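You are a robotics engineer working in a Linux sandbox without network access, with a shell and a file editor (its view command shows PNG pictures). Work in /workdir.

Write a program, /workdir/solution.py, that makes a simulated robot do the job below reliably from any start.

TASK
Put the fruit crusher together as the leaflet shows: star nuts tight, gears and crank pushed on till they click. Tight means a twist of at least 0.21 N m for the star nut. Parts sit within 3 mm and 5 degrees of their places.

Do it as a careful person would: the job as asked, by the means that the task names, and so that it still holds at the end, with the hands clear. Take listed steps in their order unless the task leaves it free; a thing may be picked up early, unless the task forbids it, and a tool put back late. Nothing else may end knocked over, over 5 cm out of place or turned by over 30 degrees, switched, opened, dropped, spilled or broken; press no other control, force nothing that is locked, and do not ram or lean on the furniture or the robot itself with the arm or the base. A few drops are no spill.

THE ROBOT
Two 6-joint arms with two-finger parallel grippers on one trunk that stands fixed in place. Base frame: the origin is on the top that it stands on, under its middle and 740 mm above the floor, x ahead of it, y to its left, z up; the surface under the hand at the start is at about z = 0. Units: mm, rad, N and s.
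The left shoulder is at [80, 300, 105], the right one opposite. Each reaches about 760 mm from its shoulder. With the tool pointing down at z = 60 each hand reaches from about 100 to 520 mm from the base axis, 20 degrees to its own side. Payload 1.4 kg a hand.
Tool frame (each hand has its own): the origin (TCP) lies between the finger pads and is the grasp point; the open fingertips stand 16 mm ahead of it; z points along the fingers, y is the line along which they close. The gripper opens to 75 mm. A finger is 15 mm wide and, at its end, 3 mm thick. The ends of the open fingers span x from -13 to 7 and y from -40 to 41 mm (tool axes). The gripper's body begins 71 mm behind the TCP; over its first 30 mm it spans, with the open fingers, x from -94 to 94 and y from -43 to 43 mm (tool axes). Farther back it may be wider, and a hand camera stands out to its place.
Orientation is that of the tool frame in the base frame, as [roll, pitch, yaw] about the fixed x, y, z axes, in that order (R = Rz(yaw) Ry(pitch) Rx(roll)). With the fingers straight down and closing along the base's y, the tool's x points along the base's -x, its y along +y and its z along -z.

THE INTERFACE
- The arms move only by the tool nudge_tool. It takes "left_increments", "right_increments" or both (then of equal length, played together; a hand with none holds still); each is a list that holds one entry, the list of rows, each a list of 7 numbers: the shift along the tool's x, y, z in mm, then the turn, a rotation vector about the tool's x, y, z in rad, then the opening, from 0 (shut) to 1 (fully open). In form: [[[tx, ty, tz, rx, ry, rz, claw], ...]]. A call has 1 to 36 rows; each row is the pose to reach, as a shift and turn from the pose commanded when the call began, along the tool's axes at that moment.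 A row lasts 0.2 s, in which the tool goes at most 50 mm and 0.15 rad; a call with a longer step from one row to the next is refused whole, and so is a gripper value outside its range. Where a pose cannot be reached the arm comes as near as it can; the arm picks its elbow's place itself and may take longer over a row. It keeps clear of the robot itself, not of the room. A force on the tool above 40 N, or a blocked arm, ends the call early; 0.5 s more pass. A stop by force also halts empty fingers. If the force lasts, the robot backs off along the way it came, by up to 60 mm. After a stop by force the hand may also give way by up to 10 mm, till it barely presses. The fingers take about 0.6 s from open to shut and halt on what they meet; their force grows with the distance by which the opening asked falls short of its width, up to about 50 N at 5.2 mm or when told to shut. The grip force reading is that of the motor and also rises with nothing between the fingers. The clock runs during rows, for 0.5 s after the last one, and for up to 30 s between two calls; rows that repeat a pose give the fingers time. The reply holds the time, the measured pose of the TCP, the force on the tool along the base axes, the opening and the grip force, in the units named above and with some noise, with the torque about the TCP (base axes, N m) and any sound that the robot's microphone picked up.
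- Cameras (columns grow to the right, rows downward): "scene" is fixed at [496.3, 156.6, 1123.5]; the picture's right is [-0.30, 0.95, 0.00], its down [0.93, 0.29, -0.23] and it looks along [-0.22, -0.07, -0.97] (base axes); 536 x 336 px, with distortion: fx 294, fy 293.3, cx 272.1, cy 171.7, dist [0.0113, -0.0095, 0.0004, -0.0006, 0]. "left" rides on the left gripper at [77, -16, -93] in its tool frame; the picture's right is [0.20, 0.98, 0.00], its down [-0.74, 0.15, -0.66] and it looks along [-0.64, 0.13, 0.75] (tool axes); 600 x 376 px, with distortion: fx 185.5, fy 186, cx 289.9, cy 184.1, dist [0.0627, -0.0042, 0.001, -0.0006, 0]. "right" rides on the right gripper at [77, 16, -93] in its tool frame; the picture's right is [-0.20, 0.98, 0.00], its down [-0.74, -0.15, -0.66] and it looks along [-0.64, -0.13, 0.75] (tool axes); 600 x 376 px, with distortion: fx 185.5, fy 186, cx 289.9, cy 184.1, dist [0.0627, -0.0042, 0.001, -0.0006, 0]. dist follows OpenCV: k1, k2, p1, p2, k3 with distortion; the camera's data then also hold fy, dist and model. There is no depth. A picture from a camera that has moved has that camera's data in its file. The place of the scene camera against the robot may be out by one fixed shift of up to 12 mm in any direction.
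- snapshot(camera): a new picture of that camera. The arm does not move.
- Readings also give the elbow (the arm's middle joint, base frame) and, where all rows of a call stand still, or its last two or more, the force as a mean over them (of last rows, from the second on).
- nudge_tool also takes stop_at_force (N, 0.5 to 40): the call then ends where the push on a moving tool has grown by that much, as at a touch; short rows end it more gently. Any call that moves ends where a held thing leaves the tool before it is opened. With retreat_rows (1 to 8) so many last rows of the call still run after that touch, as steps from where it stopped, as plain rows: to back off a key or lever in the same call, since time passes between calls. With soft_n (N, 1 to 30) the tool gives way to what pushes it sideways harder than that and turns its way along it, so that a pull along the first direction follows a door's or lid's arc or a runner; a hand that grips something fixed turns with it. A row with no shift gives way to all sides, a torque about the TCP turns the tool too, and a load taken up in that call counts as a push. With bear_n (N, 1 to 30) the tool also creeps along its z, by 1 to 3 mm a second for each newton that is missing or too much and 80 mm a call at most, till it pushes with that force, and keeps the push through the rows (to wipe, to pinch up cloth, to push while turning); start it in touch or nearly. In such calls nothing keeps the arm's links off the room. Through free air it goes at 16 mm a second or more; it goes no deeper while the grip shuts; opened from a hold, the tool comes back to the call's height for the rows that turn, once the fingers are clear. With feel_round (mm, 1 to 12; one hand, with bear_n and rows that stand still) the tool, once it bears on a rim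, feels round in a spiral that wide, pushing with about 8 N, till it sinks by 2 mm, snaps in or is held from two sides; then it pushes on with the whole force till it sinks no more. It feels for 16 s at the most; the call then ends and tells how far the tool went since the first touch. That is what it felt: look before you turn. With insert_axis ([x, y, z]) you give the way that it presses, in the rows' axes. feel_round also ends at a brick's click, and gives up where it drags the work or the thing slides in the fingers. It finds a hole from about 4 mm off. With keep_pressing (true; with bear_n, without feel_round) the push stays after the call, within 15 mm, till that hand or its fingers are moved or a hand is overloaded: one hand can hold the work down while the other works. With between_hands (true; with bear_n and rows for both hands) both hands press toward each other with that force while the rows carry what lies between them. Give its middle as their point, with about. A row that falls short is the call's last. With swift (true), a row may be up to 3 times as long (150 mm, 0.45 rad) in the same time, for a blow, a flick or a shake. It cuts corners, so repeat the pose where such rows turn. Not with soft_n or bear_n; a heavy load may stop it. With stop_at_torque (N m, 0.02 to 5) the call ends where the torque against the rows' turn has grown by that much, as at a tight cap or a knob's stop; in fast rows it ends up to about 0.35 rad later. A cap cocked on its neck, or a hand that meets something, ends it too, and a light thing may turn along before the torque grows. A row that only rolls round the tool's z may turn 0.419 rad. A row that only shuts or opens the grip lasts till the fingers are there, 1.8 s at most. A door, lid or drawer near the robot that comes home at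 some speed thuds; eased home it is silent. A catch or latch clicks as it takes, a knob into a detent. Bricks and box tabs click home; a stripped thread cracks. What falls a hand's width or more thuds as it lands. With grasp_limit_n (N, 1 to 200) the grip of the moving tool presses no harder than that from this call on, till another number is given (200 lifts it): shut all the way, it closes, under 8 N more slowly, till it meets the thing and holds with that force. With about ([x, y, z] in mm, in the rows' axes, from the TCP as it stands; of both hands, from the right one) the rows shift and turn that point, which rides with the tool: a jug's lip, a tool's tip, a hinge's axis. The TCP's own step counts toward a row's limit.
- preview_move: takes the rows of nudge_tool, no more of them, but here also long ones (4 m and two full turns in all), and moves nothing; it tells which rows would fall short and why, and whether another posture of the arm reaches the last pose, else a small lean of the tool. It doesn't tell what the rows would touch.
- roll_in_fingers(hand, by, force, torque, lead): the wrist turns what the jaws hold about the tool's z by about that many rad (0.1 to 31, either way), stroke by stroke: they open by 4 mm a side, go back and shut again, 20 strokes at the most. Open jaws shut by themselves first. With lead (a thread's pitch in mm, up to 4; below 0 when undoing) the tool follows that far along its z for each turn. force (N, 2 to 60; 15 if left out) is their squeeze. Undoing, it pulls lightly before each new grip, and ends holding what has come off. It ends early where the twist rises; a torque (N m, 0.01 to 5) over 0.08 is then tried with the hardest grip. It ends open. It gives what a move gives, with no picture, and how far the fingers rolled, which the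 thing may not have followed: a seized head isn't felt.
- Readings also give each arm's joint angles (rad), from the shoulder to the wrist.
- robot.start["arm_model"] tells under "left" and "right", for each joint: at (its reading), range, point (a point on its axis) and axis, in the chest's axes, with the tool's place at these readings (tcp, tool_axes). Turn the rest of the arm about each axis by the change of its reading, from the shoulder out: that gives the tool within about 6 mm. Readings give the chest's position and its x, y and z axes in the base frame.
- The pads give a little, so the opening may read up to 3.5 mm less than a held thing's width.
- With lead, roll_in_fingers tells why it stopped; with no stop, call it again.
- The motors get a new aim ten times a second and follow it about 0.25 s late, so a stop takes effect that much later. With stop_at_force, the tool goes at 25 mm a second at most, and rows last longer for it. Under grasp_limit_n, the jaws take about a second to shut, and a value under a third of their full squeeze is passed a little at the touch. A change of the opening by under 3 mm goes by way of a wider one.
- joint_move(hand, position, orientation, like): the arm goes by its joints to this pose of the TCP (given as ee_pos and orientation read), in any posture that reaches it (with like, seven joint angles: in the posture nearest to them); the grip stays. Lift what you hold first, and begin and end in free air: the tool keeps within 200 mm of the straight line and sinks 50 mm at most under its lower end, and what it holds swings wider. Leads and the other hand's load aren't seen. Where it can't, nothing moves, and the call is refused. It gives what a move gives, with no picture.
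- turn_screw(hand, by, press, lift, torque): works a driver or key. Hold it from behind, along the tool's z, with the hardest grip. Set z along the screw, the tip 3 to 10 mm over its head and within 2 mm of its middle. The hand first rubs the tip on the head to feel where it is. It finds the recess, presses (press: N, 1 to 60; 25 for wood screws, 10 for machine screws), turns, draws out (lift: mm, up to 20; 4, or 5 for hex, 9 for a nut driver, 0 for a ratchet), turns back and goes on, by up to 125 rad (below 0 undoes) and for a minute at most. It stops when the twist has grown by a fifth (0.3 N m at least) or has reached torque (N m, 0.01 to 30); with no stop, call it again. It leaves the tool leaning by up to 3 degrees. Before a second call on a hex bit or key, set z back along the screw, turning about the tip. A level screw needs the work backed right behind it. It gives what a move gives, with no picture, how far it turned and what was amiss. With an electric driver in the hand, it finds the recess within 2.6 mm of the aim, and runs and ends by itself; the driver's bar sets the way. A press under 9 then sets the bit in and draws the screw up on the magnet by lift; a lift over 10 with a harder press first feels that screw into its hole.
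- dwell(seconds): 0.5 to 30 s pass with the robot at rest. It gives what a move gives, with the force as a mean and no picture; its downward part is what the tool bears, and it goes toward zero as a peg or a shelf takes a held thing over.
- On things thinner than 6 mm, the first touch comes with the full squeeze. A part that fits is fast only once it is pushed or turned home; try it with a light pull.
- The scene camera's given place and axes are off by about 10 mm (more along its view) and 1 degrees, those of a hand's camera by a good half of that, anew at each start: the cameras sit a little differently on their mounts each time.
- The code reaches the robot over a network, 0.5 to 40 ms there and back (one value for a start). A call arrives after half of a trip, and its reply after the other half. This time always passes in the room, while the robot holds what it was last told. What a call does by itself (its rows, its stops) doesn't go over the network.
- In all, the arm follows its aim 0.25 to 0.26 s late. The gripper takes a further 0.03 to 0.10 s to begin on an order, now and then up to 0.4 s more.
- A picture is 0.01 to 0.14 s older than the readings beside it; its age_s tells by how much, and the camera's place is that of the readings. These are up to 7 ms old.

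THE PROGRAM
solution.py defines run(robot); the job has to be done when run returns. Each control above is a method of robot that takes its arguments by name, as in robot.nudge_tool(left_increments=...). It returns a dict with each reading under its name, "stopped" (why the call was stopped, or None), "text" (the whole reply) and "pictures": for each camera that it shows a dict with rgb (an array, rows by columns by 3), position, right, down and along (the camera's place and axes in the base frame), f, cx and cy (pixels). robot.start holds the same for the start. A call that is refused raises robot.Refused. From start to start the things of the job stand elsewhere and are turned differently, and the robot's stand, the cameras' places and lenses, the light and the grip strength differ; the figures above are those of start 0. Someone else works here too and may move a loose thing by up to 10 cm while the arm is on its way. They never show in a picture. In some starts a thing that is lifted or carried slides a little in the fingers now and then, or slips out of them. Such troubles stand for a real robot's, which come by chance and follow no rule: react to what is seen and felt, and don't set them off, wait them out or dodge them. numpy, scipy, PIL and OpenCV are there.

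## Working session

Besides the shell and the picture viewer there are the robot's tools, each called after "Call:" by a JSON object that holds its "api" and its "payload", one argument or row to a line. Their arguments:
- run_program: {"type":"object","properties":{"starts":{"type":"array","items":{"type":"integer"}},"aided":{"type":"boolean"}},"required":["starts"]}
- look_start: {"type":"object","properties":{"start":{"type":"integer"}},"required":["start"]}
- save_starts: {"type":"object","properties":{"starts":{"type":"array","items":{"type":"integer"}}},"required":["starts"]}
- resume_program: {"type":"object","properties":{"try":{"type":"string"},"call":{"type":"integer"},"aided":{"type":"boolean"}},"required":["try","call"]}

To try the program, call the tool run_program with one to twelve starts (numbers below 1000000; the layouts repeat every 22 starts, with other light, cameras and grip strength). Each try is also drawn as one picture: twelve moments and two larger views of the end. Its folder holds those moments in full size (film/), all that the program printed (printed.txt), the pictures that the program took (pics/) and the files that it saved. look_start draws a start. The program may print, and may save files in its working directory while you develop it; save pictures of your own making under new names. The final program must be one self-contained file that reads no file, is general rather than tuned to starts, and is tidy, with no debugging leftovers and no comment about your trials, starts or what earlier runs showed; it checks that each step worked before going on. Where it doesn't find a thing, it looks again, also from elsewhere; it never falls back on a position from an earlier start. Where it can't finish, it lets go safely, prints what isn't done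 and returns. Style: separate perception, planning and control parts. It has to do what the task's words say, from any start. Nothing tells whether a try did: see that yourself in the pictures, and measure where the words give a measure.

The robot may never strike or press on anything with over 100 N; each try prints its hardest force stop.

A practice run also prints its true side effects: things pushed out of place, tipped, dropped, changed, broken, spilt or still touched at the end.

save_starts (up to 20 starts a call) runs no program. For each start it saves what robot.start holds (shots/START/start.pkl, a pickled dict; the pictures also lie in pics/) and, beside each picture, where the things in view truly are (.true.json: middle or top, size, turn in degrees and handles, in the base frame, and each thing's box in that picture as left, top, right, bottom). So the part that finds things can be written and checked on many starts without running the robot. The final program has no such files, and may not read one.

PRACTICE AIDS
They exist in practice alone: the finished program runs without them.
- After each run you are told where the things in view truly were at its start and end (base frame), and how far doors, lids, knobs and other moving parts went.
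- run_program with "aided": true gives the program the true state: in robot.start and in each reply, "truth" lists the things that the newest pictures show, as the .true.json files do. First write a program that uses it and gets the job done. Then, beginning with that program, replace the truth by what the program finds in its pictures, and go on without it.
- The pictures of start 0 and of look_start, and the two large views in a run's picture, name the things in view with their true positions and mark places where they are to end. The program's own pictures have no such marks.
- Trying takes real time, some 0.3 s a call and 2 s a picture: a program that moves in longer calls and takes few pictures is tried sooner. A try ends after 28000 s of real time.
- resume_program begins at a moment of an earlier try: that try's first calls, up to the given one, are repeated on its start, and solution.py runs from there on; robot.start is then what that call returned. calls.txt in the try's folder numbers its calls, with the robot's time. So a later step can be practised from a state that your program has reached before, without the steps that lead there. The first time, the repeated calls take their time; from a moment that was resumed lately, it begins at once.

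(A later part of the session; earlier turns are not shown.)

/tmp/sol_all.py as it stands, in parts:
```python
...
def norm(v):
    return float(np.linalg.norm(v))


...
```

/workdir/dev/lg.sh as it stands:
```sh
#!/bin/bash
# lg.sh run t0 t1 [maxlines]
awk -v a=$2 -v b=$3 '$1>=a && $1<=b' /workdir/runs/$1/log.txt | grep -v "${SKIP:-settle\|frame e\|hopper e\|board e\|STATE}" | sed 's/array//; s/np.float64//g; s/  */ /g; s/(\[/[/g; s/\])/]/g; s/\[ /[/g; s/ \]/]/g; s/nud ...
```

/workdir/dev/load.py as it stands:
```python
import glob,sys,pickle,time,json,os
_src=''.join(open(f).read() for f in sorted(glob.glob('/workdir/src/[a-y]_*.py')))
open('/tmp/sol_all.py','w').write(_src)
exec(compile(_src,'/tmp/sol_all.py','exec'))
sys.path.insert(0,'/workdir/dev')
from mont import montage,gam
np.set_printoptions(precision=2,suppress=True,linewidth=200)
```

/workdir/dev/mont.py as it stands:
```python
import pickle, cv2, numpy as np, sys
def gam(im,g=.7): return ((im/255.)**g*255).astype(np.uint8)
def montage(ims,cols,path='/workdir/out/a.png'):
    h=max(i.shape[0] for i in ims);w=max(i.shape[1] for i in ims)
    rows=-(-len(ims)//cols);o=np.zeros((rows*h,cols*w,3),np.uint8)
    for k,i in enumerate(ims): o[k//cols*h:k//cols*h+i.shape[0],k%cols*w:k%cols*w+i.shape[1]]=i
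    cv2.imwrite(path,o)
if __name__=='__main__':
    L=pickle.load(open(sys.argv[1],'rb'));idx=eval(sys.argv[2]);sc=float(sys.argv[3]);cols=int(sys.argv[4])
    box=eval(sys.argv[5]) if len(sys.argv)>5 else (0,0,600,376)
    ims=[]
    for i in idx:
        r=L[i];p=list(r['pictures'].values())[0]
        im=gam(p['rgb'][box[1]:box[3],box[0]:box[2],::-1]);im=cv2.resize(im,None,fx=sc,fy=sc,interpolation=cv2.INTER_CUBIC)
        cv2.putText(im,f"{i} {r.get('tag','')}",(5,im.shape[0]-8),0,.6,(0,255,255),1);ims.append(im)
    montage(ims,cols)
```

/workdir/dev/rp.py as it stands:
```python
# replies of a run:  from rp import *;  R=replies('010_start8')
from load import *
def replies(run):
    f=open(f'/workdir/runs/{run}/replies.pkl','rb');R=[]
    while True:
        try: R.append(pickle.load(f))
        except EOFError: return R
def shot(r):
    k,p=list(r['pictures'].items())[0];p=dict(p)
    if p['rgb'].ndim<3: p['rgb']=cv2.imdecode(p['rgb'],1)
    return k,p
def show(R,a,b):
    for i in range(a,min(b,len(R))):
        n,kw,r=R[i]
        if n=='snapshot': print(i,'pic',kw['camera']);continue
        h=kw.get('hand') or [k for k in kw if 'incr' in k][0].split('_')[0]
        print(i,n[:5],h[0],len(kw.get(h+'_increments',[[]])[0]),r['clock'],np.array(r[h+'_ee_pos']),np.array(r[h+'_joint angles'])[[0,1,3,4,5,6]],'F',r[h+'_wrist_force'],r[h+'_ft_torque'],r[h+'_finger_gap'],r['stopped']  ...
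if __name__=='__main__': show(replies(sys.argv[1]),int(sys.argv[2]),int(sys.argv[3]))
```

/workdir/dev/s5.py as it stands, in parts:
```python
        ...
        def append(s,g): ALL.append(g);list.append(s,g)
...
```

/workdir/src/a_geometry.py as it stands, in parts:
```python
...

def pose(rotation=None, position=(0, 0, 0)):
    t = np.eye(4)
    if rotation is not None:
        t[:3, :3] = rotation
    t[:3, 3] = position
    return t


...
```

```bash
cd /workdir/dev; export OMP_NUM_THREADS=1 OPENBLAS_NUM_THREADS=1; grep -n "view\|adopt" ../runs/022_start16/log.txt | sed 's/np.float64//g; s/array//; s/  */ /g' | cut -c1-170; cat ov.py; ls ../runs/022_start16/pics | head -30; cat rr.py
```

```text
14: 41.3 view [ 231.6 -420. 226. ] [ 0.6 -0.3 -0.8] cpu8 []
17: 49.3 view [205.7 305.1 202.6] [ 0.6 -0.6 -0.5] cpu9 []
20: 54.2 view [336.4 176.1 254.3] [ 0. 0.1 -1. ] cpu9 []
22: 62.5 view [390.4 354.1 240. ] [-0.1 -0.4 -0.9] cpu10 []
24: 69.5 view [ 318.9 -141.7 213.8] [-0.5 -0.7 -0.4] cpu11 []
27: 79.6 view [129.8 165. 235.7] [ 0.5 -0.3 -0.8] cpu12 []
29: 87.1 view [ 461.9 -330.8 248.2] [ 0.2 -0.4 -0.9] cpu13 []
30: 87.1 adopt black roller [290.9 149.7 31.6] [0. 1. 0.] 0.76 8 (([ 9., 190., 20.]), 0.0, 90)
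31: 87.1 adopt pulp dish [ 282.7 -222.4 29. ] [ 0. -0. 1.] 0.82 7 (([ 0., -180., 18.]), 150.0, 0)
32: 87.1 adopt hopper [ 322.6 -435.2 43.9] [0. 0. 1.] 0.49 3 (([ 38., -395., 34.]), -82.0, 0)
33: 87.1 adopt white roller [207.3 159.9 30.3] [-0.1 1. -0. ] 0.65 6 (([-76., 199., 20.]), 0.0, 90)
34: 87.1 adopt crank [282.8 321.8 37.7] [-0.2 0. 1. ] 0.85 4 (([ 0., 361., 26.]), 73.0, 14)
35: 87.1 adopt black gear [503.8 234.6 16.4] [-0.4 -0. 0.9] 0.98 3 (([219., 273., 5.]), 37.0, 22)
36: 87.1 adopt star nut [368.4 209.2 23.5] [-0. -0. 1.] 0.6 5 (([ 85., 248., 12.]), 135.0, 0)
37: 87.1 adopt star nut [472.3 59.8 21.6] [-0. -0. 1.] 1.23 6 (([187., 99., 12.]), 44.0, 0)
38: 87.1 adopt bearing [ 436.5 -107.2 28.9] [ 0. -0. 1.] 0.62 4 (([152., -67., 17.]), 45.0, 0)
39: 87.1 adopt bearing [ 473.7 -374.2 26.8] [0. 0. 1.] 0.53 2 (([ 189., -335., 17.]), -120.0, 0)
40: 87.1 adopt bearing [ 514.5 -207.6 15.4] [-0. -0. 1.] 0.53 2 (([ 229., -167., 5.]), -61.0, 0)
41: 87.1 adopt white gear [352.5 361.6 22.5] [0. 0. 1.] 0.7 3 (([ 69., 399., 10.]), 159.0, 0)
42: 121.0 view [ 440.4 -152.7 169.7] [ 0.8 0.1 -0.6] cpu61 ['bearing'] [('bearing', [514.0, -78.0, 10.0], (0.18))]
43: 121.0 adopt bearing [515.2 -78.1 9.7] [-1. 0. -0.2] 0.29 3 (([229., -37., -3.]), -61.0, 90)
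# python dev/ov.py cols run:pattern ...   montage of overlays
import sys,glob,cv2
from mont import montage
fs=[]
for a in sys.argv[2:]:
    r,p=a.split(':')
    for q in p.split(','): fs+=sorted(glob.glob(f'/workdir/runs/{r}/ov/{q}*.jpg'))
print(len(fs));montage([cv2.imread(f) for f in fs[:24]],int(sys.argv[1]))
000_left.json
000_left.png
000_right.json
000_right.png
000_scene.json
000_scene.png
006_scene.json
006_scene.png
007_scene.json
007_scene.png
008_scene.json
008_scene.png
010_left.json
010_left.png
013_left.json
013_left.png
015_left.json
015_left.png
018_left.json
018_left.png
020_right.json
020_right.png
024_right.json
024_right.png
027_right.json
027_right.png
029_right.json
029_right.png
032_right.json
032_right.png
# replays a run with its own solution.py:  from rr import *; G=load(run); ...hooks...; replay(G,run,state)
import sys,pickle,os,cv2,numpy as np,re
def load(run):
    sys.modules['sol']=m=type(sys)('sol');G=m.__dict__;p=f'/workdir/runs/{run}/solution.py'
    exec(compile(open(p).read(),p,'exec'),G);G['overlay']=lambda *a:None;G['save_state']=lambda *a:None;return G
class End(BaseException): pass
class Tape:
    class Refused(Exception): pass
    def __init__(s,run):
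        f=open(f'/workdir/runs/{run}/replies.pkl','rb');s.R=[];s.i=0;s.until=1e9;s.robot=s
        while True:
            try: s.R.append(pickle.load(f))
            except EOFError: break
        s.start=s.R[0][2];s.last=s.start
    def __getattr__(s,name):
        if name.startswith('__') or name=='sync': raise AttributeError
        def call(**kw):
            s.i+=1
            if s.i>=min(len(s.R),s.until) or s.R[s.i][0]!=name: print('tape ends',s.i,len(s.R),name);raise End
            r=dict(s.R[s.i][2])
            if 'pictures' in r: r['pictures']={k:dict(p,rgb=cv2.imdecode(p['rgb'],1)) for k,p in r['pictures'].items()}
            else: s.last=r
            return r
        return call
def state(G,run,name,T):
    S=G['_statics']();S['robot']=T
    class U(pickle.Unpickler):
        def persistent_load(s,n): return S[n]
        def find_class(s,m,n): return G[n] if n in G and 'numpy' not in m and m not in('builtins','copyreg') else (eval(n,G) if '.' in n and n.split('.')[0] in G else super().find_class(m,n))
    T.i=int(re.search(rf'STATE {name} call (\d+)',open(f'/workdir/runs/{run}/log.txt').read())[1])
    return U(open(f'/workdir/runs/{run}/state_{name}.pkl','rb')).load()
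def replay(G,run,name=None,until=1e9):
    T=Tape(run);T.until=until;os.makedirs('/tmp/mock',exist_ok=True);os.chdir('/tmp/mock');G['Job'].MOST_SETBACKS=4
    J=G['JOB'][0]=state(G,run,name,T) if name else G['Job'](T)
    try: J.run()
    except End: pass
    return J
```

```bash
cd /workdir/dev; export OMP_NUM_THREADS=1 OPENBLAS_NUM_THREADS=1; cat > w2.py <<'E'
# crops of the pictures that show a point (base frame) in a run:  w2.py run x y z [first last]
from rp import *
from mont import montage
run=sys.argv[1];P=np.array([float(v) for v in sys.argv[2:5]]);a,b=(int(sys.argv[5]),int(sys.argv[6])) if len(sys.argv)>5 else (0,40)
R=replies(run);ims=[];n=0
for name,kw,r in R[1:]:
    if name!='snapshot': continue
    n+=1
    if not a<=n<=b: continue
    k,p=shot(r);d=P-np.array(p['position']);z=d@p['along']
    if z<20 or norm(d)>(420 if k!='scene' else 0): continue
    x,y=d@p['right']/z,d@p['down']/z;r2=x*x+y*y;f=1+.0627*r2-.0042*r2*r2;u,v=p['cx']+p['f']*x*f,p['cy']+p['f']*y*f
    if not(0<u<600 and 0<v<376): continue
    h=float(os.environ.get('H',60))*p['f']/z;sc=160/h;M=np.array([[sc,0,160-sc*u],[0,sc,160-sc*v]])
    im=cv2.warpAffine(((p['rgb']/255)**.7*255).astype(np.uint8)[:,:,::-1].copy(),M,(320,320),flags=cv2.INTER_CUBIC);cv2.putText(im,f'p{n}{k[0]} {norm(d):.0f}',(3,14),0,.5,(0,255,255),1);ims.append(im)
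print(len(ims));montage(ims[:12],4)
E
sed -i '1a import os' w2.py; python w2.py 022_start16 519 -77 9
```

```text
21
```

View /workdir/out/a.png

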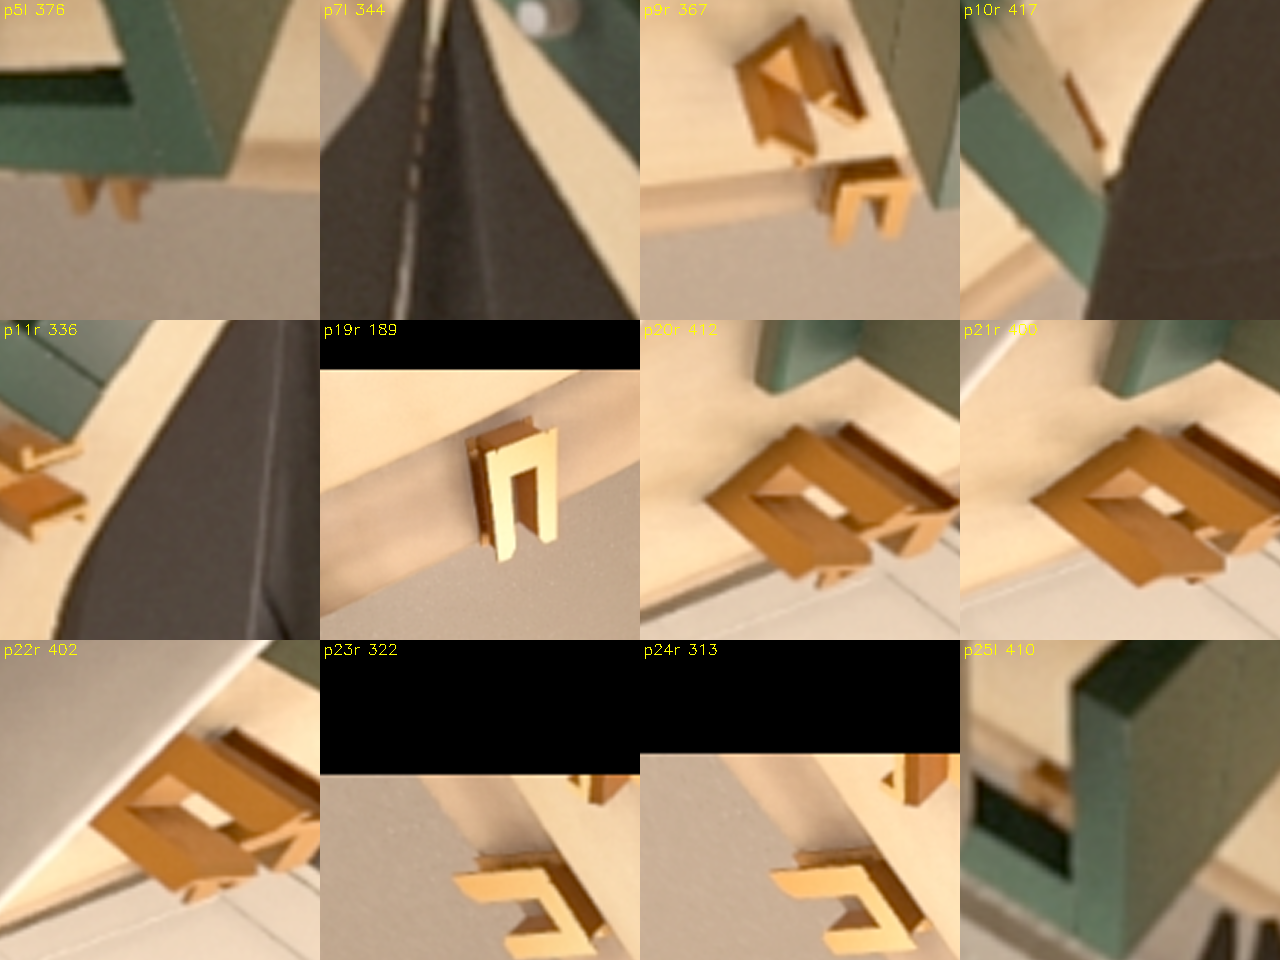

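```bash
cd /workdir/dev; grep -h "DONE 2 \|DONE 3 " ../runs/022_start0/log.txt | cut -c1-30; W=175 ./lg.sh 022_start0 316 708 100
```

```text
 316.3 DONE 2 bearing [-0.7 -0
 706.1 DONE 3 bearing [-0.5 -1
 316.3 p44r bearing e0.87 t0.03 sh0.50 len193 d [0.7 -0.5 0.9] [-0.9 0.2 -0.3] 
 316.3 DONE 2 bearing [-0.7 -0.4 0.9 0.1 0.8 -0.3] ([-22., 56., 87.], -89.0, 0) [[290.0, 10.0], 90.0)]
 316.3 == bearing left lies [431.5 -25.1 28.9] grip [0. -0.5 -0.9] [0. -6.4 28.4] final [320.1 -45.7 110.] [0.5 -0. -0.9] 10.8 cpu128
 335.2 p45l bearing e0.79 t0.19 sh1.00 len309 d [-0.5 0.3 -0.] [-0.1 -0.2 0.2] 
 336.9 p46l bearing e0.71 t0.23 sh1.00 len376 d [-0.2 -0.2 0.3] [-0.1 -0.1 0.2] 
 342.2 !! SETBACK the left hand does not get round the bearing take:3114 > take:2481 > reach:2475 Setback the left hand does not get round the bearing
 344.6 == bearing left lies [431.4 -25.1 29.] grip [0. 0.5 -0.9] [0. 6.4 28.4] final [320.1 -45.7 110.] [0.5 -0. -0.9] 11.0 cpu138
 355.4 p47l bearing e0.82 t0.25 sh1.00 len303 d [-0.4 0.3 -0.] [-0.1 0. 0.1] 
 357.0 p48l bearing e0.70 t0.26 sh1.00 len369 d [0. 0.4 0.] [-0.1 -0.1 0.1] 
 363.1 p49l bearing e0.69 t0.43 sh0.50 len251 d [-0.4 0.2 1.4] [0.4 -0.1 -0.3] 
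 363.1 took gap 16.5 inhand [0.1 -0.3 1.2 -0.4 -0.1 -0.3] ([139., -35., 45.], 134.0, 13)
 363.1 == bearing left held [431. -24.3 56.] grip [-0. 0.5 -0.9] [-0.1 6.6 27.2] final [320.4 -45.5 108.8] [0.5 0. -0.9] 6.0 cpu139
 373.3 p50l bearing e0.77 t0.23 sh0.50 len250 d [0.2 -0.3 0.6] [-0. -0.2 -0.1] 
 375.3 p51l bearing e0.76 t0.19 sh0.50 len251 d [0. -0.1 0.3] [-0. 0.2 -0.1] 
 379.4 p52r bearing e0.75 t0.57 sh0.41 len344 d [0.6 0.5 0.] [0.2 -0.6 -1.2] 
 379.4 align 1 [-0.5 -1.7 43.4] [0.1 -0.2 -0.9] F [0.3 1.7 -0.8] gap 16.5 ([22., -58., 130.], -91.0, 0)
 383.5 poise 39.3 [0.4 0.6 39.1] [0.4 -0.1 -0.1] F [-0.3 -2.6 1.5] gap 16.5 ([22., -58., 130.], -91.0, 0)
 385.4 push 27.299999999999997 1 2 [-0.9 -0.4 25.7] [0.2 0.4 -0.1] F [-0.6 -0.6 1.9] gap 16.5 ([22., -58., 130.], -91.0, 0)
 387.4 push -2.0 5 [-1. -0.4 2.4] [0.2 0.6 -0.1] F [0.5 -4.6 9.2] gap 16.5 ([22., -58., 130.], -91.0, 0)
 389.5 push -2.0 5 [-1.4 -0.8 1.6] [-0.8 0.9 -0.2] F [0.9 -4.3 12.5] gap 16.5 ([22., -58., 130.], -91.0, 0)
 390.6 bring_home [-1.1 -1.3 2.9] [-1. 0.7 -0.2] F [0.3 -0.5 -0.7] gap 16.5 ([22., -58., 130.], -91.0, 0)
 395.7 poise 39.3 [2.2 -0.3 43.2] [0.2 -0. -0.1] F [-1.8 4.4 -1.9] gap 16.5 ([22., -58., 130.], -91.0, 0)
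 398.0 push 27.299999999999997 1 2 [0.3 0. 23.8] [0.4 0.4 0.] F [0. 0.4 2.2] gap 16.5 ([22., -58., 130.], -91.0, 0)
 400.0 push -2.0 5 [-0.4 -0.8 1.9] [-0. 0.8 0.1] F [-0.8 -6.5 9.6] gap 16.5 ([22., -58., 130.], -91.0, 0)
 402.1 push -2.0 5 [-1.9 -1.2 1.2] [-0.3 1. -0.1] F [2.8 -4.8 13.6] gap 16.5 ([22., -58., 130.], -91.0, 0)
 403.3 bring_home [-1.6 -1.6 2.6] [-0.5 1. -0.2] F [0.4 -1.8 1.1] gap 16.5 ([22., -58., 130.], -91.0, 0)
 408.3 poise 39.3 [0.7 0.7 41.9] [-0.4 -0.2 0.2] F [0.8 -1.7 -1.6] gap 16.5 ([22., -58., 130.], -91.0, 0)
 410.6 push 27.299999999999997 1 2 [0.2 0.2 26.5] [-0.4 -0.3 -0.3] F [0.2 -1.2 1.4] gap 16.5 ([22., -58., 130.], -91.0, 0)
 412.6 push -2.0 5 [0. -0.8 4.2] [-0.7 -0.3 -0.4] F [2.4 -4.3 8.8] gap 16.5 ([22., -58., 130.], -91.0, 0)
 416.6 wiggle -1.8202383630530647 [-0.1 -0.2 3.7] [-0.4 -0.1 -1.1] F [0.4 5.5 1.] gap 16.5 ([22., -58., 130.], -91.0, 0)
 418.7 push -2.0 5 [-1.4 -0.5 2.7] [-0.4 0.2 -1.1] F [2.4 2.4 8.6] gap 16.5 ([22., -58., 130.], -91.0, 0)
 422.7 wiggle -2.0 [-0.3 -0.3 4.2] [-0.4 -0.2 -0.9] F [2.7 -0.4 3.4] gap 16.5 ([22., -58., 130.], -91.0, 0)
 423.6 bring_home [0.4 -0.1 4.4] [-0.4 -0.2 -0.9] F [-0.1 0.4 -0.8] gap 16.5 ([22., -58., 130.], -91.0, 0)
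 428.4 poise 39.3 [-2. -0.5 42.1] [-0.1 -0. -0.1] F [-1.3 5.2 -1.9] gap 16.5 ([22., -58., 130.], -91.0, 0)
 430.8 push 27.299999999999997 1 2 [-0.1 -0.2 28.] [0.2 -0.8 0.] F [-0.1 -0.1 1.6] gap 16.5 ([22., -58., 130.], -91.0, 0)
 432.9 push -2.0 5 [-0.5 -0.6 4.5] [0.3 -0.4 -0.1] F [3.1 -4.2 9.4] gap 16.5 ([22., -58., 130.], -91.0, 0)
 436.9 wiggle -1.4535402266355248 [-0.6 -0.2 4.2] [0.2 -0.3 -0.8] F [0.5 5.4 1.] gap 16.5 ([22., -58., 130.], -91.0, 0)
 438.8 push -2.0 5 [-1.5 -0.5 2.5] [0.2 0.2 -0.9] F [3.1 -0.6 10.7] gap 16.5 ([22., -58., 130.], -91.0, 0)
 440.0 bring_home [0.1 0.2 4.5] [0.1 -0.2 -0.8] F [1. -2.3 0.1] gap 16.5 ([22., -58., 130.], -91.0, 0)
 442.9 poise 39.3 [0.2 -1.7 41.4] [-0.2 -0.1 0.] F [-0.9 4.7 -2.7] gap 16.5 ([22., -58., 130.], -91.0, 0)
 445.3 push 27.299999999999997 1 2 [1.2 -2.6 35.6] [-0. -1.5 -0.] F [-0.2 -3.2 6.4] gap 16.5 ([22., -58., 130.], -91.0, 0)
 449.2 wiggle 27.299999999999997 [1.5 -4. 35.3] [-1.1 -1. -0.2] F [-0.5 5.2 1.] gap 16.5 ([22., -58., 130.], -91.0, 0)
 450.4 p53l bearing e0.73 t0.20 sh0.51 len254 d [-0.1 -0.1 -0.] [-0.1 0.5 0.4] 
 453.2 p54r bearing e0.84 t0.65 sh0.26 len307 d [0.9 0.1 0.4] [0. -0.7 -0.9] 
 453.2 align 3 [-0.7 -0.4 42.8] [0.1 -0.1 -0.2] F [-2.2 2.7 -3.2] gap 16.5 ([21., -56., 129.], -89.0, 0)
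 454.4 poise 39.3 [-0.3 0.4 39.5] [0. 0.2 -0.] F [0.7 -2.3 1.4] gap 16.5 ([21., -56., 129.], -89.0, 0)
 456.6 push 27.299999999999997 1 2 [-0.6 -0.3 25.] [-0.1 0.4 -0.1] F [-0.1 -1.5 1.7] gap 16.5 ([21., -56., 129.], -89.0, 0)
 458.5 push -2.0 5 [-0.1 -0.1 2.7] [-0. 0.6 0.] F [0.7 -3.1 8.8] gap 16.5 ([21., -56., 129.], -89.0, 0)
 462.5 wiggle -2.0 [-0.1 -0.2 3.7] [-0.1 0.1 -0.9] F [-0.3 5.5 0.8] gap 16.5 ([21., -56., 129.], -89.0, 0)
 464.6 push -2.0 5 [-1.4 -0.6 2.5] [-0.2 0.5 -1.] F [2.4 -0.7 11.4] gap 16.5 ([21., -56., 129.], -89.0, 0)
 465.8 bring_home [-0.1 -0.2 4.1] [-0.3 0.2 -0.9] F [-0.2 1.7 -0.8] gap 16.5 ([21., -56., 129.], -89.0, 0)
 470.8 poise 39.3 [3.4 -0.1 41.9] [0.1 -0.4 0.2] F [-2.1 4.6 -0.9] gap 16.5 ([21., -56., 129.], -89.0, 0)
 473.1 push 27.299999999999997 1 2 [6.9 -2.4 35.2] [-0.8 -1.7 0.2] F [0.3 -3.7 6.] gap 16.5 ([21., -56., 129.], -89.0, 0)
 477.1 wiggle 27.299999999999997 [6.9 -0.2 35.2] [-0.8 -1.5 -0.1] F [-2.3 6. -0.5] gap 16.5 ([21., -56., 129.], -89.0, 0)
 479.2 poise 39.3 [1.8 2.4 40.7] [0. -0.1 -0.1] F [-1.4 6.3 -2.2] gap 16.5 ([21., -56., 129.], -89.0, 0)
 481.4 push 27.299999999999997 1 2 [0.3 -0.3 23.9] [-0.2 0.2 -0.2] F [0.6 -0.4 1.6] gap 16.5 ([21., -56., 129.], -89.0, 0)
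 483.4 push -2.0 5 [-0. -1. 3.9] [-0.7 0.1 -0.3] F [0.9 -4.6 9.7] gap 16.5 ([21., -56., 129.], -89.0, 0)
 487.4 wiggle -2.0 [0.3 -0. 3.2] [-0.6 0.5 -1.] F [-1.1 5.6 0.8] gap 16.5 ([21., -56., 129.], -89.0, 0)
 489.5 push -2.0 5 [-1.1 -0.5 2.] [-0.5 0.8 -1.2] F [2.5 -2.6 12.2] gap 16.5 ([21., -56., 129.], -89.0, 0)
 490.6 bring_home [0.3 -0.3 3.9] [-0.6 0.6 -1.1] F [1.9 -4.2 -0.6] gap 16.5 ([21., -56., 129.], -89.0, 0)
 492.8 poise 39.3 [-1.1 2.7 38.1] [0.1 -0. -0.5] F [0.8 0.3 -3.2] gap 16.5 ([21., -56., 129.], -89.0, 0)
 494.8 push 27.299999999999997 1 2 [1.4 1.4 35.3] [-0.7 -1.5 0.4] F [0. -1.1 5.1] gap 16.5 ([21., -56., 129.], -89.0, 0)
 498.7 wiggle 27.299999999999997 [-0.3 -0.1 26.3] [-0.6 -0.3 -0.6] F [-0.1 4.7 -2.7] gap 16.5 ([21., -56., 129.], -89.0, 0)
 500.7 push -2.0 5 [-0. -0.8 4.6] [-0.5 -0.4 -0.4] F [2.1 -3.2 9.2] gap 16.5 ([21., -56., 129.], -89.0, 0)
 504.7 wiggle -1.422887933026587 [-0.3 -0.3 4.3] [-0.4 -0.2 -1.] F [-0.1 5.2 0.4] gap 16.5 ([21., -56., 129.], -89.0, 0)
 506.6 push -2.0 5 [-1.2 -0.6 3.1] [-0.4 0.2 -1.1] F [3.4 -4.2 12.4] gap 16.5 ([21., -56., 129.], -89.0, 0)
 510.6 wiggle -2.0 [-0.1 -0.7 4.5] [-0.8 -0.2 -1.1] F [0.7 5.1 1.3] gap 16.5 ([21., -56., 129.], -89.0, 0)
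 511.5 bring_home [-0.3 -0.9 5.4] [-0.9 -0.3 -1.2] F [1.9 0.7 -0.9] gap 16.5 ([21., -56., 129.], -89.0, 0)
 516.3 poise 39.3 [-2.8 0.9 42.] [0.1 -0. 0.1] F [-1. 0. 1.8] gap 16.5 ([21., -56., 129.], -89.0, 0)
 518.7 push 27.299999999999997 1 2 [-0.2 -0.6 28.7] [-0.3 -0.6 -0.2] F [-0.9 0.7 2.4] gap 16.5 ([21., -56., 129.], -89.0, 0)
 520.9 push -2.0 5 [-1. -1.6 4.5] [-0.9 -0.2 -0.1] F [0.4 -4.6 8.4] gap 16.5 ([21., -56., 129.], -89.0, 0)
 524.8 wiggle -1.5250463025074765 [-0.1 -0.5 4.6] [-0.6 -0.2 -0.7] F [0.4 5.5 1.7] gap 16.5 ([21., -56., 129.], -89.0, 0)
 526.9 push -2.0 5 [-1.3 -0.9 3.4] [-0.5 0. -0.8] F [2.7 -2.5 12.1] gap 16.5 ([21., -56., 129.], -89.0, 0)
 530.9 wiggle -2.0 [-0.4 -0.4 5.4] [-0.3 -0.6 -0.9] F [0.9 2.9 1.7] gap 16.5 ([21., -56., 129.], -89.0, 0)
 531.9 bring_home [0.3 -0.3 5.8] [-0.2 -0.7 -1.] F [1.1 0.9 -0.3] gap 16.5 ([21., -56., 129.], -89.0, 0)
 536.7 poise 39.3 [-3.4 -1.9 42.2] [-0.1 0.1 -0.2] F [-1.7 1.9 -2.] gap 16.5 ([21., -56., 129.], -89.0, 0)
 539.0 push 27.299999999999997 1 2 [0.4 -3.4 35.8] [-0.9 -1.5 0.] F [-0.2 -3.9 7.] gap 16.5 ([21., -56., 129.], -89.0, 0)
 543.0 wiggle 27.299999999999997 [1.3 -2.4 35.9] [-0.7 -1.4 -0.] F [-0.7 4.9 0.5] gap 16.5 ([21., -56., 129.], -89.0, 0)
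 546.8 poise 39.3 [0.6 -1.8 38.2] [-0.2 -0.1 0.1] F [1.6 -5.9 1.4] gap 16.5 ([21., -56., 129.], -89.0, 0)
 548.8 push 27.299999999999997 1 2 [-0.3 -0.7 26.] [0.3 -0.3 -0.1] F [0.6 0.4 1.4] gap 16.5 ([21., -56., 129.], -89.0, 0)
 550.7 push -2.0 5 [-0.4 -0.7 4.5] [0.5 -0.2 0.1] F [3.1 -2.4 8.8] gap 16.5 ([21., -56., 129.], -89.0, 0)
 554.7 wiggle -1.4921934626148357 [-0.4 -0.4 4.2] [0.2 -0.3 -0.4] F [-0.1 6.9 0.9] gap 16.5 ([21., -56., 129.], -89.0, 0)
 556.8 push -2.0 5 [-1.5 -0.7 2.8] [0.1 0.3 -0.5] F [0.9 4.3 8.5] gap 16.5 ([21., -56., 129.], -89.0, 0)
 560.8 wiggle -2.0 [-0.6 -0.7 3.9] [0.2 -0. -0.6] F [-0.6 7.6 0.9] gap 16.5 ([21., -56., 129.], -89.0, 0)
 561.8 bring_home [0.1 -0.4 4.8] [0.1 -0.1 -0.6] F [0.4 -1.7 0.1] gap 16.5 ([21., -56., 129.], -89.0, 0)
 566.6 poise 39.3 [1.7 -1.8 38.7] [-0. -0. 0.1] F [-0.5 -1.8 1.6] gap 16.5 ([21., -56., 129.], -89.0, 0)
 568.5 push 27.299999999999997 1 2 [0.9 -1.3 34.2] [0.4 -0.5 -0.2] F [-2. -4.3 7.1] gap 16.5 ([21., -56., 129.], -89.0, 0)
 572.5 wiggle 27.299999999999997 [0.6 -0.2 22.7] [0.5 0.8 -0.1] F [-0.9 5.4 -2.5] gap 16.5 ([21., -56., 129.], -89.0, 0)
 574.3 push -2.0 5 [-0.5 -0.8 2.6] [0.2 0.7 -0.2] F [2.2 -4.1 9.2] gap 16.5 ([21., -56., 129.], -89.0, 0)
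 578.3 wiggle -2.0 [-0.2 -0.6 3.8] [0.1 0. -0.8] F [-0.4 5.1 2.5] gap 16.5 ([21., -56., 129.], -89.0, 0)
 580.4 push -2.0 5 [-1.2 -0.4 1.7] [0.1 0.7 -0.8] F [-0.3 7. 7.1] gap 16.5 ([21., -56., 129.], -89.0, 0)
 581.5 bring_home [-0.6 -0.5 3.8] [-0.1 0.5 -0.8] F [2.5 -3.2 1.3] gap 16.5 ([21., -56., 129.], -89.0, 0)
 584.1 !! SETBACK the bearing does not go on run:2638 > mount:2628 Setback the bearing does not go on
 586.7 == bearing left held [315.5 -46.8 155.8] grip [-0. 0.5 -0.9] [-0.4 6.2 26.] rest [403.9 217.8 38.] [0. -0.5 -0.9] 10.4 cpu144
 602.8 p55l bearing e0.67 t0.44 sh0.50 len254 d [0. 0.3 -0.5] [0.4 0.2 0.4] 
 610.1 p56l bearing e0.71 t0.53 sh1.00 len302 d [-0.1 -0.2 -0.4] [1.3 0.5 0.4] 
 610.1 == bearing left lies [403.1 225.6 28.9] grip [0. -0.4 -0.9] [0. 6.8 21.7] final [307.1 -46.1 103.3] [0.4 0. -0.9] 5.5 cpu148
 622.3 p57l bearing e0.55 t0.72 sh1.00 len441 d [0.5 -0.8 0.2] [0.3 -0.4 1.] 
 624.0 p58l bearing e0.58 t0.70 sh1.00 len516 d [0.5 -0.5 -0.1] [0.3 -0.3 -0.] 
 632.3 p59l bearing e0.54 t0.33 sh0.59 len344 d [0.2 -0. 0.4] [0.1 0. 0.3] 
```

```bash
cd /workdir/dev; W=150 ./lg.sh 022_start6 135 228 45; echo; grep -n "DONE [56] " ../runs/022_start6/log.txt ../runs/022_start18/log.txt | cut -c1-60
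```

```text
 135.5 p21r dish e0.62 t0.24 sh0.87 len1673 d [1.1 0.8 -0.] [0.3 -0.4 -1.1] 
 135.5 took gap 2.2 inhand [-1. -0.1 -0.9 -0.1 0.4 -1.1] ([-41., -150., 48.], 90.0, 0)
 135.5 == pulp dish right held [246.2 -45.5 60.3] grip [-0.1 -0.5 -0.9] [64.6 5. 40.1] final [229.7 99.2 77.1] [-0.1 0.5 -0.9] 6.1 cpu59
 140.7 p22r dish e0.60 t0.23 sh0.87 len1673 d [0.1 0.2 -0.4] [-0.1 0.1 -0.2] 
 144.3 p23r dish e0.61 t0.33 sh0.87 len1672 d [0.1 0.1 -0.1] [-0. 0.2 0.] 
 147.5 p24l dish e0.60 t0.04 sh0.67 len1057 d [-1.3 -1.7 0.2] [-0.4 1.2 0.] 
 147.5 align 1 [-0.8 -2.9 103.2] [-0.5 1.1 -0.1] F [1.2 -0.6 -1.6] gap 2.2 ([2., -3., 128.], 91.0, 9)
 151.5 poise 102.3 [0.4 -0.3 103.7] [0. 0.1 -0.1] F [1.5 1.4 0.9] gap 2.2 ([2., -3., 128.], 91.0, 9)
 157.7 poise 12.628732259524044 [1.2 1.5 15.8] [0.4 -0.2 0.2] F [1.5 3.9 0.7] gap 2.0 ([2., -3., 128.], 91.0, 9)
 158.8 push 6.628732259524044 5 [0.4 2.4 12.7] [0.7 -0. 0.] F [0.6 1.2 4.2] gap 2.0 ([2., -3., 128.], 91.0, 9)
 162.8 wiggle 6.6783906677725895 [0.8 2.3 10.9] [0.5 -0.4 -0.3] F [-3.3 -3.6 1.] gap 2.0 ([2., -3., 128.], 91.0, 9)
 164.8 push 6.628732259524044 5 [1.1 2.6 11.6] [0.6 -0.6 0.1] F [-1.8 -0.5 1.] gap 2.0 ([2., -3., 128.], 91.0, 9)
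 168.8 wiggle 6.628732259524044 [2.3 2.1 11.3] [0.6 -0.7 0.1] F [-3.6 -4.2 -0.3] gap 2.0 ([2., -3., 128.], 91.0, 9)
 169.5 bring_home [3.1 2.8 12.8] [0.7 -1. 0.] F [1.4 3.6 1.9] gap 2.0 ([2., -3., 128.], 91.0, 9)
 176.3 poise 102.3 [2.4 -0.2 103.2] [-0.1 0.1 -0.3] F [1.3 5.8 2.1] gap 2.0 ([2., -3., 128.], 91.0, 9)
 182.5 poise 12.628732259524044 [2.4 0.7 14.6] [0. -0.1 0.2] F [0.1 -0.9 1.6] gap 2.0 ([2., -3., 128.], 91.0, 9)
 183.6 push 6.628732259524044 5 [1.2 1.6 10.8] [0.2 -0.2 0.3] F [1.1 1.8 4.7] gap 2.0 ([2., -3., 128.], 91.0, 9)
 185.5 push 6.628732259524044 5 [1.1 2.4 10.2] [0.3 -0.4 -0.] F [1. 3.3 4.8] gap 2.2 ([2., -3., 128.], 91.0, 9)
 186.2 bring_home [0.7 2.9 12.2] [0.3 -0.6 0.2] F [2.3 4.3 2.] gap 2.0 ([2., -3., 128.], 91.0, 9)
 192.9 poise 102.3 [0.6 1.3 104.5] [0. 0. 0.] F [2.5 5.1 2.5] gap 2.0 ([2., -3., 128.], 91.0, 9)
 196.3 poise 12.628732259524044 [0.7 1.3 15.1] [-0. -0. 0.1] F [0.3 -0.3 1.6] gap 2.0 ([2., -3., 128.], 91.0, 9)
 197.5 push 6.628732259524044 5 [0.2 2.3 10.1] [0.1 -0.3 -0.] F [0.5 -0.5 4.] gap 2.0 ([2., -3., 128.], 91.0, 9)
 199.2 push 6.628732259524044 5 [-0.2 2.4 10.] [0. -0.4 -0.] F [-3.7 -6.2 0.5] gap 2.0 ([2., -3., 128.], 91.0, 9)
 199.9 bring_home [0.7 2.5 11.5] [0.1 -0.6 -0.1] F [2.4 5.1 1.5] gap 2.0 ([2., -3., 128.], 91.0, 9)
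 206.7 poise 102.3 [-0.5 0.1 104.4] [0.1 0.1 -0.2] F [-3.3 -6.9 -4.9] gap 2.0 ([2., -3., 128.], 91.0, 9)
 212.9 poise 12.628732259524044 [-1. 1. 14.3] [0.1 -0.2 -0.] F [1. 4.1 0.5] gap 2.0 ([2., -3., 128.], 91.0, 9)
 214.0 push 6.628732259524044 5 [-1.8 1.4 11.4] [0.3 -0.1 0.1] F [0.8 3.3 3.5] gap 2.0 ([2., -3., 128.], 91.0, 9)
 218.0 wiggle 6.628732259524044 [-1.2 1. 11.1] [0.1 -0.3 0.] F [-4.4 -4.6 -0.8] gap 2.0 ([2., -3., 128.], 91.0, 9)
 219.8 push 6.628732259524044 5 [-1.1 1.8 9.7] [0.3 -0.3 0.1] F [0. 1.2 3.] gap 2.0 ([2., -3., 128.], 91.0, 9)
 220.6 bring_home [-0.8 2.2 10.9] [0.3 -0.4 0.2] F [-2.1 -3.2 -0.8] gap 2.0 ([2., -3., 128.], 91.0, 9)
 223.5 p25r dish e0.65 t0.93 sh0.06 len70 d [0. 0.5 0.6] [0.4 -0.4 0.3] 
 226.8 p26l dish e0.73 t0.79 sh0.44 len590 d [-0.3 2. -0.4] [-1.3 0.5 0.3] 
 226.8 DONE 0 pulp dish [0.3 -2.1 0.3 0.7 -0. 0.7] ([0., 2., 26.], 91.0, 0) [[290.0, 110.0], 90.0)]
 226.8 == bearing left lies [345.5 -3.2 29.1] grip [0. 0. -1.] [0. 5. 21.5] final [304.8 159.7 103.3] [-0. -0. -1.] 8.5 cpu74

../runs/022_start6/log.txt:268: 552.4 DONE 5 white roller [ 
../runs/022_start6/log.txt:311: 633.3 DONE 6 black roller [-
../runs/022_start18/log.txt:218: 424.1 DONE 5 white roller [
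../runs/022_start18/log.txt:257: 494.2 DONE 6 black roller [
```

```bash
cd /workdir/dev; W=130 ./lg.sh 022_start6 578 634 32; echo;  W=130 ./lg.sh 022_start18 448 495 30; echo; for r in ../runs/022_*; do awk '/== /{n=$3" "$4} /bring_home/{gsub(/[\[\]]/," ");printf "%s:%s ", substr(n,1,7),$5}' $r/log.txt | sed 's/bearing/b/g; s/star nu[^ ]* //g; s/white r/wr/g; s/black r/br/g; s/white g/wg/g; s/black g/bg/g; s/crank ./c/g; s/pulp di/d/g; s/hopper /h/g'; echo; done
```

```text
 578.5 p77l roller e0.58 t0.48 sh0.89 len779 d [-0.2 -0.2 0.2] [-0.4 0.3 -0.4] 
 579.9 p78l roller e0.57 t0.47 sh0.90 len763 d [0.1 -1.9 -0.2] [0.3 -0.7 0.2] 
 584.2 p79r roller e0.53 t0.38 sh0.94 len512 d [-0.4 0.3 0.2] [-0.2 0.9 -0.1] 
 584.2 align 1 [-1.2 -0.3 44.4] [0.8 0.9 -0.2] F [0.3 0.3 0.] gap 39.2 ([-24., 12., 128.], -1.0, 90)
 589.5 poise 44.0 [-0.1 0.7 41.2] [0.6 0.3 0.] F [0.5 1.7 -4.2] gap 39.2 ([-24., 12., 128.], -1.0, 90)
 591.3 push 32.0 1 2 [0.6 0.9 38.8] [-0.5 -1. 0.1] F [3.2 -3.1 5.3] gap 39.2 ([-24., 12., 128.], -1.0, 90)
 595.2 wiggle 32.0 [1.2 0.8 37.8] [0.1 -1.2 0.1] F [-3.3 4.1 -0.1] gap 39.2 ([-24., 12., 128.], -1.0, 90)
 599.2 poise 44.0 [1.5 0.8 41.7] [0.4 0.3 -0.2] F [-2.9 4.5 -7.] gap 39.2 ([-24., 12., 128.], -1.0, 90)
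 601.0 push 32.0 1 2 [2.2 1.4 38.6] [-0.6 -0.2 0.6] F [1.1 -2.1 3.7] gap 39.2 ([-24., 12., 128.], -1.0, 90)
 604.9 wiggle 32.0 [1.7 0.6 37.1] [0.3 -0.8 -0.3] F [-2.1 1.1 1.4] gap 39.2 ([-24., 12., 128.], -1.0, 90)
 608.8 poise 44.0 [-0.5 2.4 40.3] [0.4 0.1 0.2] F [0.6 3.2 -5.4] gap 39.2 ([-24., 12., 128.], -1.0, 90)
 610.5 push 32.0 1 2 [1.2 1. 37.5] [-0.3 -1. -0.2] F [1.6 -2.1 3.8] gap 39.2 ([-24., 12., 128.], -1.0, 90)
 614.5 wiggle 32.0 [1.6 1.1 37.] [0.1 -1.1 -0.4] F [-3.1 2.6 -0.2] gap 39.2 ([-24., 12., 128.], -1.0, 90)
 616.5 poise 44.0 [-2.1 -0. 42.8] [-0.2 0. 0.1] F [2.1 -1.7 1.2] gap 39.2 ([-24., 12., 128.], -1.0, 90)
 618.4 push 32.0 1 2 [1.1 1. 36.9] [0.6 -1. -0.2] F [0.5 -0.5 3.7] gap 39.2 ([-24., 12., 128.], -1.0, 90)
 622.4 wiggle 32.0 [1.9 -0.1 36.9] [0.4 -1.5 -0.2] F [-3.7 2.2 -0.2] gap 39.2 ([-24., 12., 128.], -1.0, 90)
 626.3 poise 44.0 [-0.3 -0.8 41.6] [-0.2 0.1 0.1] F [1.3 -2. 0.5] gap 39.2 ([-24., 12., 128.], -1.0, 90)
 628.0 push 32.0 1 2 [0. -2.1 30.9] [-0.1 -0.1 0.1] F [1.1 -0.3 -0.7] gap 39.2 ([-24., 12., 128.], -1.0, 90)
 629.8 push 6.9999987742831 5 [1.3 -2.6 8.5] [-0.1 -0.4 0.3] F [0.2 0.2 0.2] gap 39.2 ([-24., 12., 128.], -1.0, 90)
 630.5 bring_home [1.9 -2.1 8.5] [-0.1 -0.4 0.3] F [-0.3 -0.5 -2.6] gap 39.2 ([-24., 12., 128.], -1.0, 90)
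 633.3 p80l roller e0.72 t0.40 sh0.53 len340 d [1.8 -0.9 -1.6] [0.8 0.7 0.4] 
 633.3 DONE 6 black roller [-0.7 -2.4 -0.8 -0.9 -0.1 0.] ([-21., 10., 83.], -180.0, 90) [[290.0, 110.0], 90.0)]
 633.3 == hopper right lies [305.4 -223.7 46.7] grip [-0.5 -0.3 -0.8] [-4.3 64.4 60.4] final [292. 38.5 177.6] [0.5 0.3 -0.8] 4.0 

 448.1 p70l roller e0.62 t0.48 sh0.90 len799 d [-0.2 0. 0.3] [-0.2 1.1 -0.2] 
 452.3 p71r roller e0.46 t0.20 sh0.62 len373 d [-0.3 -0.1 0.] [0.1 0.3 -0.1] 
 452.3 align 1 [-2.5 0.3 46.7] [0. 0.4 -0.4] F [0.9 -2.6 -0.1] gap 39.3 ([-26., 13., 130.], -3.0, 91)
 457.1 poise 44.0 [0.1 1.3 42.3] [0.1 -0.3 0.2] F [2.4 -1.3 -1.2] gap 39.3 ([-26., 13., 130.], -3.0, 91)
 459.1 push 32.0 1 2 [1.2 1. 38.6] [-0.1 -1. 0.2] F [-0.4 1.6 5.1] gap 39.3 ([-26., 13., 130.], -3.0, 91)
 463.0 wiggle 32.0 [1.3 1. 37.8] [0.1 -0.9 0.1] F [-1.7 2. 2.6] gap 39.3 ([-26., 13., 130.], -3.0, 91)
 466.9 poise 44.0 [1.8 0.5 41.] [0.2 0.1 0.1] F [2.4 -2.2 -0.2] gap 39.3 ([-26., 13., 130.], -3.0, 91)
 468.6 push 32.0 1 2 [1.6 2. 38.8] [-0.4 -0.8 0.2] F [0.7 -1.5 3.8] gap 39.3 ([-26., 13., 130.], -3.0, 91)
 472.6 wiggle 32.0 [1.8 1.5 37.9] [0.3 -0.9 -0.1] F [-4.3 3.2 1.] gap 39.3 ([-26., 13., 130.], -3.0, 91)
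 476.5 poise 44.0 [-0.6 3. 43.7] [0.4 0.5 0.1] F [0.2 3.2 -5.] gap 39.3 ([-26., 13., 130.], -3.0, 91)
 478.4 push 32.0 1 2 [2. 3. 38.3] [-0. -0.9 0.4] F [0.9 -3.1 4.6] gap 39.3 ([-26., 13., 130.], -3.0, 91)
 482.4 wiggle 32.0 [2.2 2.5 37.9] [0.3 -1.3 0.1] F [-3.3 2.5 -1.2] gap 39.3 ([-26., 13., 130.], -3.0, 91)
 486.3 poise 44.0 [-2.6 -0.4 40.5] [0.2 0.2 -0.1] F [1.6 -1.8 -0.6] gap 39.3 ([-26., 13., 130.], -3.0, 91)
 488.0 push 32.0 1 2 [-3.2 -1.5 33.5] [-0.5 0.1 -0.1] F [-0.2 -3.6 -0.1] gap 39.3 ([-26., 13., 130.], -3.0, 91)
 490.2 push 2.999999374294177 5 [1.3 -1.6 4.3] [-0.4 -0.6 0.] F [-2.6 -2. 0.2] gap 39.3 ([-26., 13., 130.], -3.0, 91)
 490.9 bring_home [0.8 -2.3 4.3] [-0.4 -0.7 -0.1] F [-0.1 0.6 -2.7] gap 39.3 ([-26., 13., 130.], -3.0, 91)
 494.2 p72l roller e0.76 t0.31 sh0.60 len387 d [0.4 -0. -1.] [1.2 0.4 0.8] 
 494.2 DONE 6 black roller [0.2 -1.2 0. -1.5 0.1 0.] ([-22., 11., 83.], 0.0, 90) [[290.0, 110.0], 90.0)]
 494.2 == hopper right lies [264. -242.2 46.6] grip [-0.3 -0.3 -0.9] [5.2 64.9 61.6] final [287.1 42. 178.3] [0.3 0.3 -0.9] 3.8 cp

d:8.9 b:1.3 b:2.2 b:2.9 b:2.6 b:4.4 b:4.5 b:4.1 b:3.9 b:5.4 b:5.8 b:4.8 b:3.8 b:1. b:1.4 wr:1.7 br:9.4 h:1.2 wg:5.6 bg:1.3 c:1. 
d:7.8 b:0.9 b:0.7 b:2.1 b:1. wr:-0.4 br:7. h:1.8 wg:0.7 bg:-0.2 c:0.7 
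d:9.5 b:0.4 b:0.9 b:0.4 b:1.3 wr:0.5 br:8.5 h:0.6 wg:-0.5 bg:0.6 c:0. 
d:11.6 b:1. b:1.5 b:0. b:0.9 wr:0.8 br:7.3 h:0.6 wg:0.7 bg:0.9 c:1.2 
d:13.2 b:1. b:1.8 b:1.9 b:0.4 wr:-0.4 br:8.5 h:1.9 wg:-0.5 bg:2.9 c:0.7 
d:10.8 b:0.6 b:0.6 b:0.3 
d:11.5 b:1.2 b:1.4 b:0.6 b:1. wr:-0.2 br:4.3 h:1.9 wg:0.4 bg:0.6 c:-0.4 
d:8.1 
d:9.3 b:1. b:1. b:0.7 
d:12.6 b:1.5 b:0.4 b:2.5 b:0.9 wr:0.1 wr:-0.1 br:8.3 h:1. wg:2.7 bg:1.2 c:-0.6 
d:12.8 d:12.2 d:11.5 d:10.9 b:0.8 b:1.3 b:0.4 b:0.9 wr:-0.8 br:8.5 h:0.5 wg:0.9 bg:0.4 c:0.4 
d:9. b:0.7 b:0.9 b:0.5 b:-0.1 wr:0.5 br:5.6 h:1.9 wg:-0.2 bg:-0.1 c:0.1 
```

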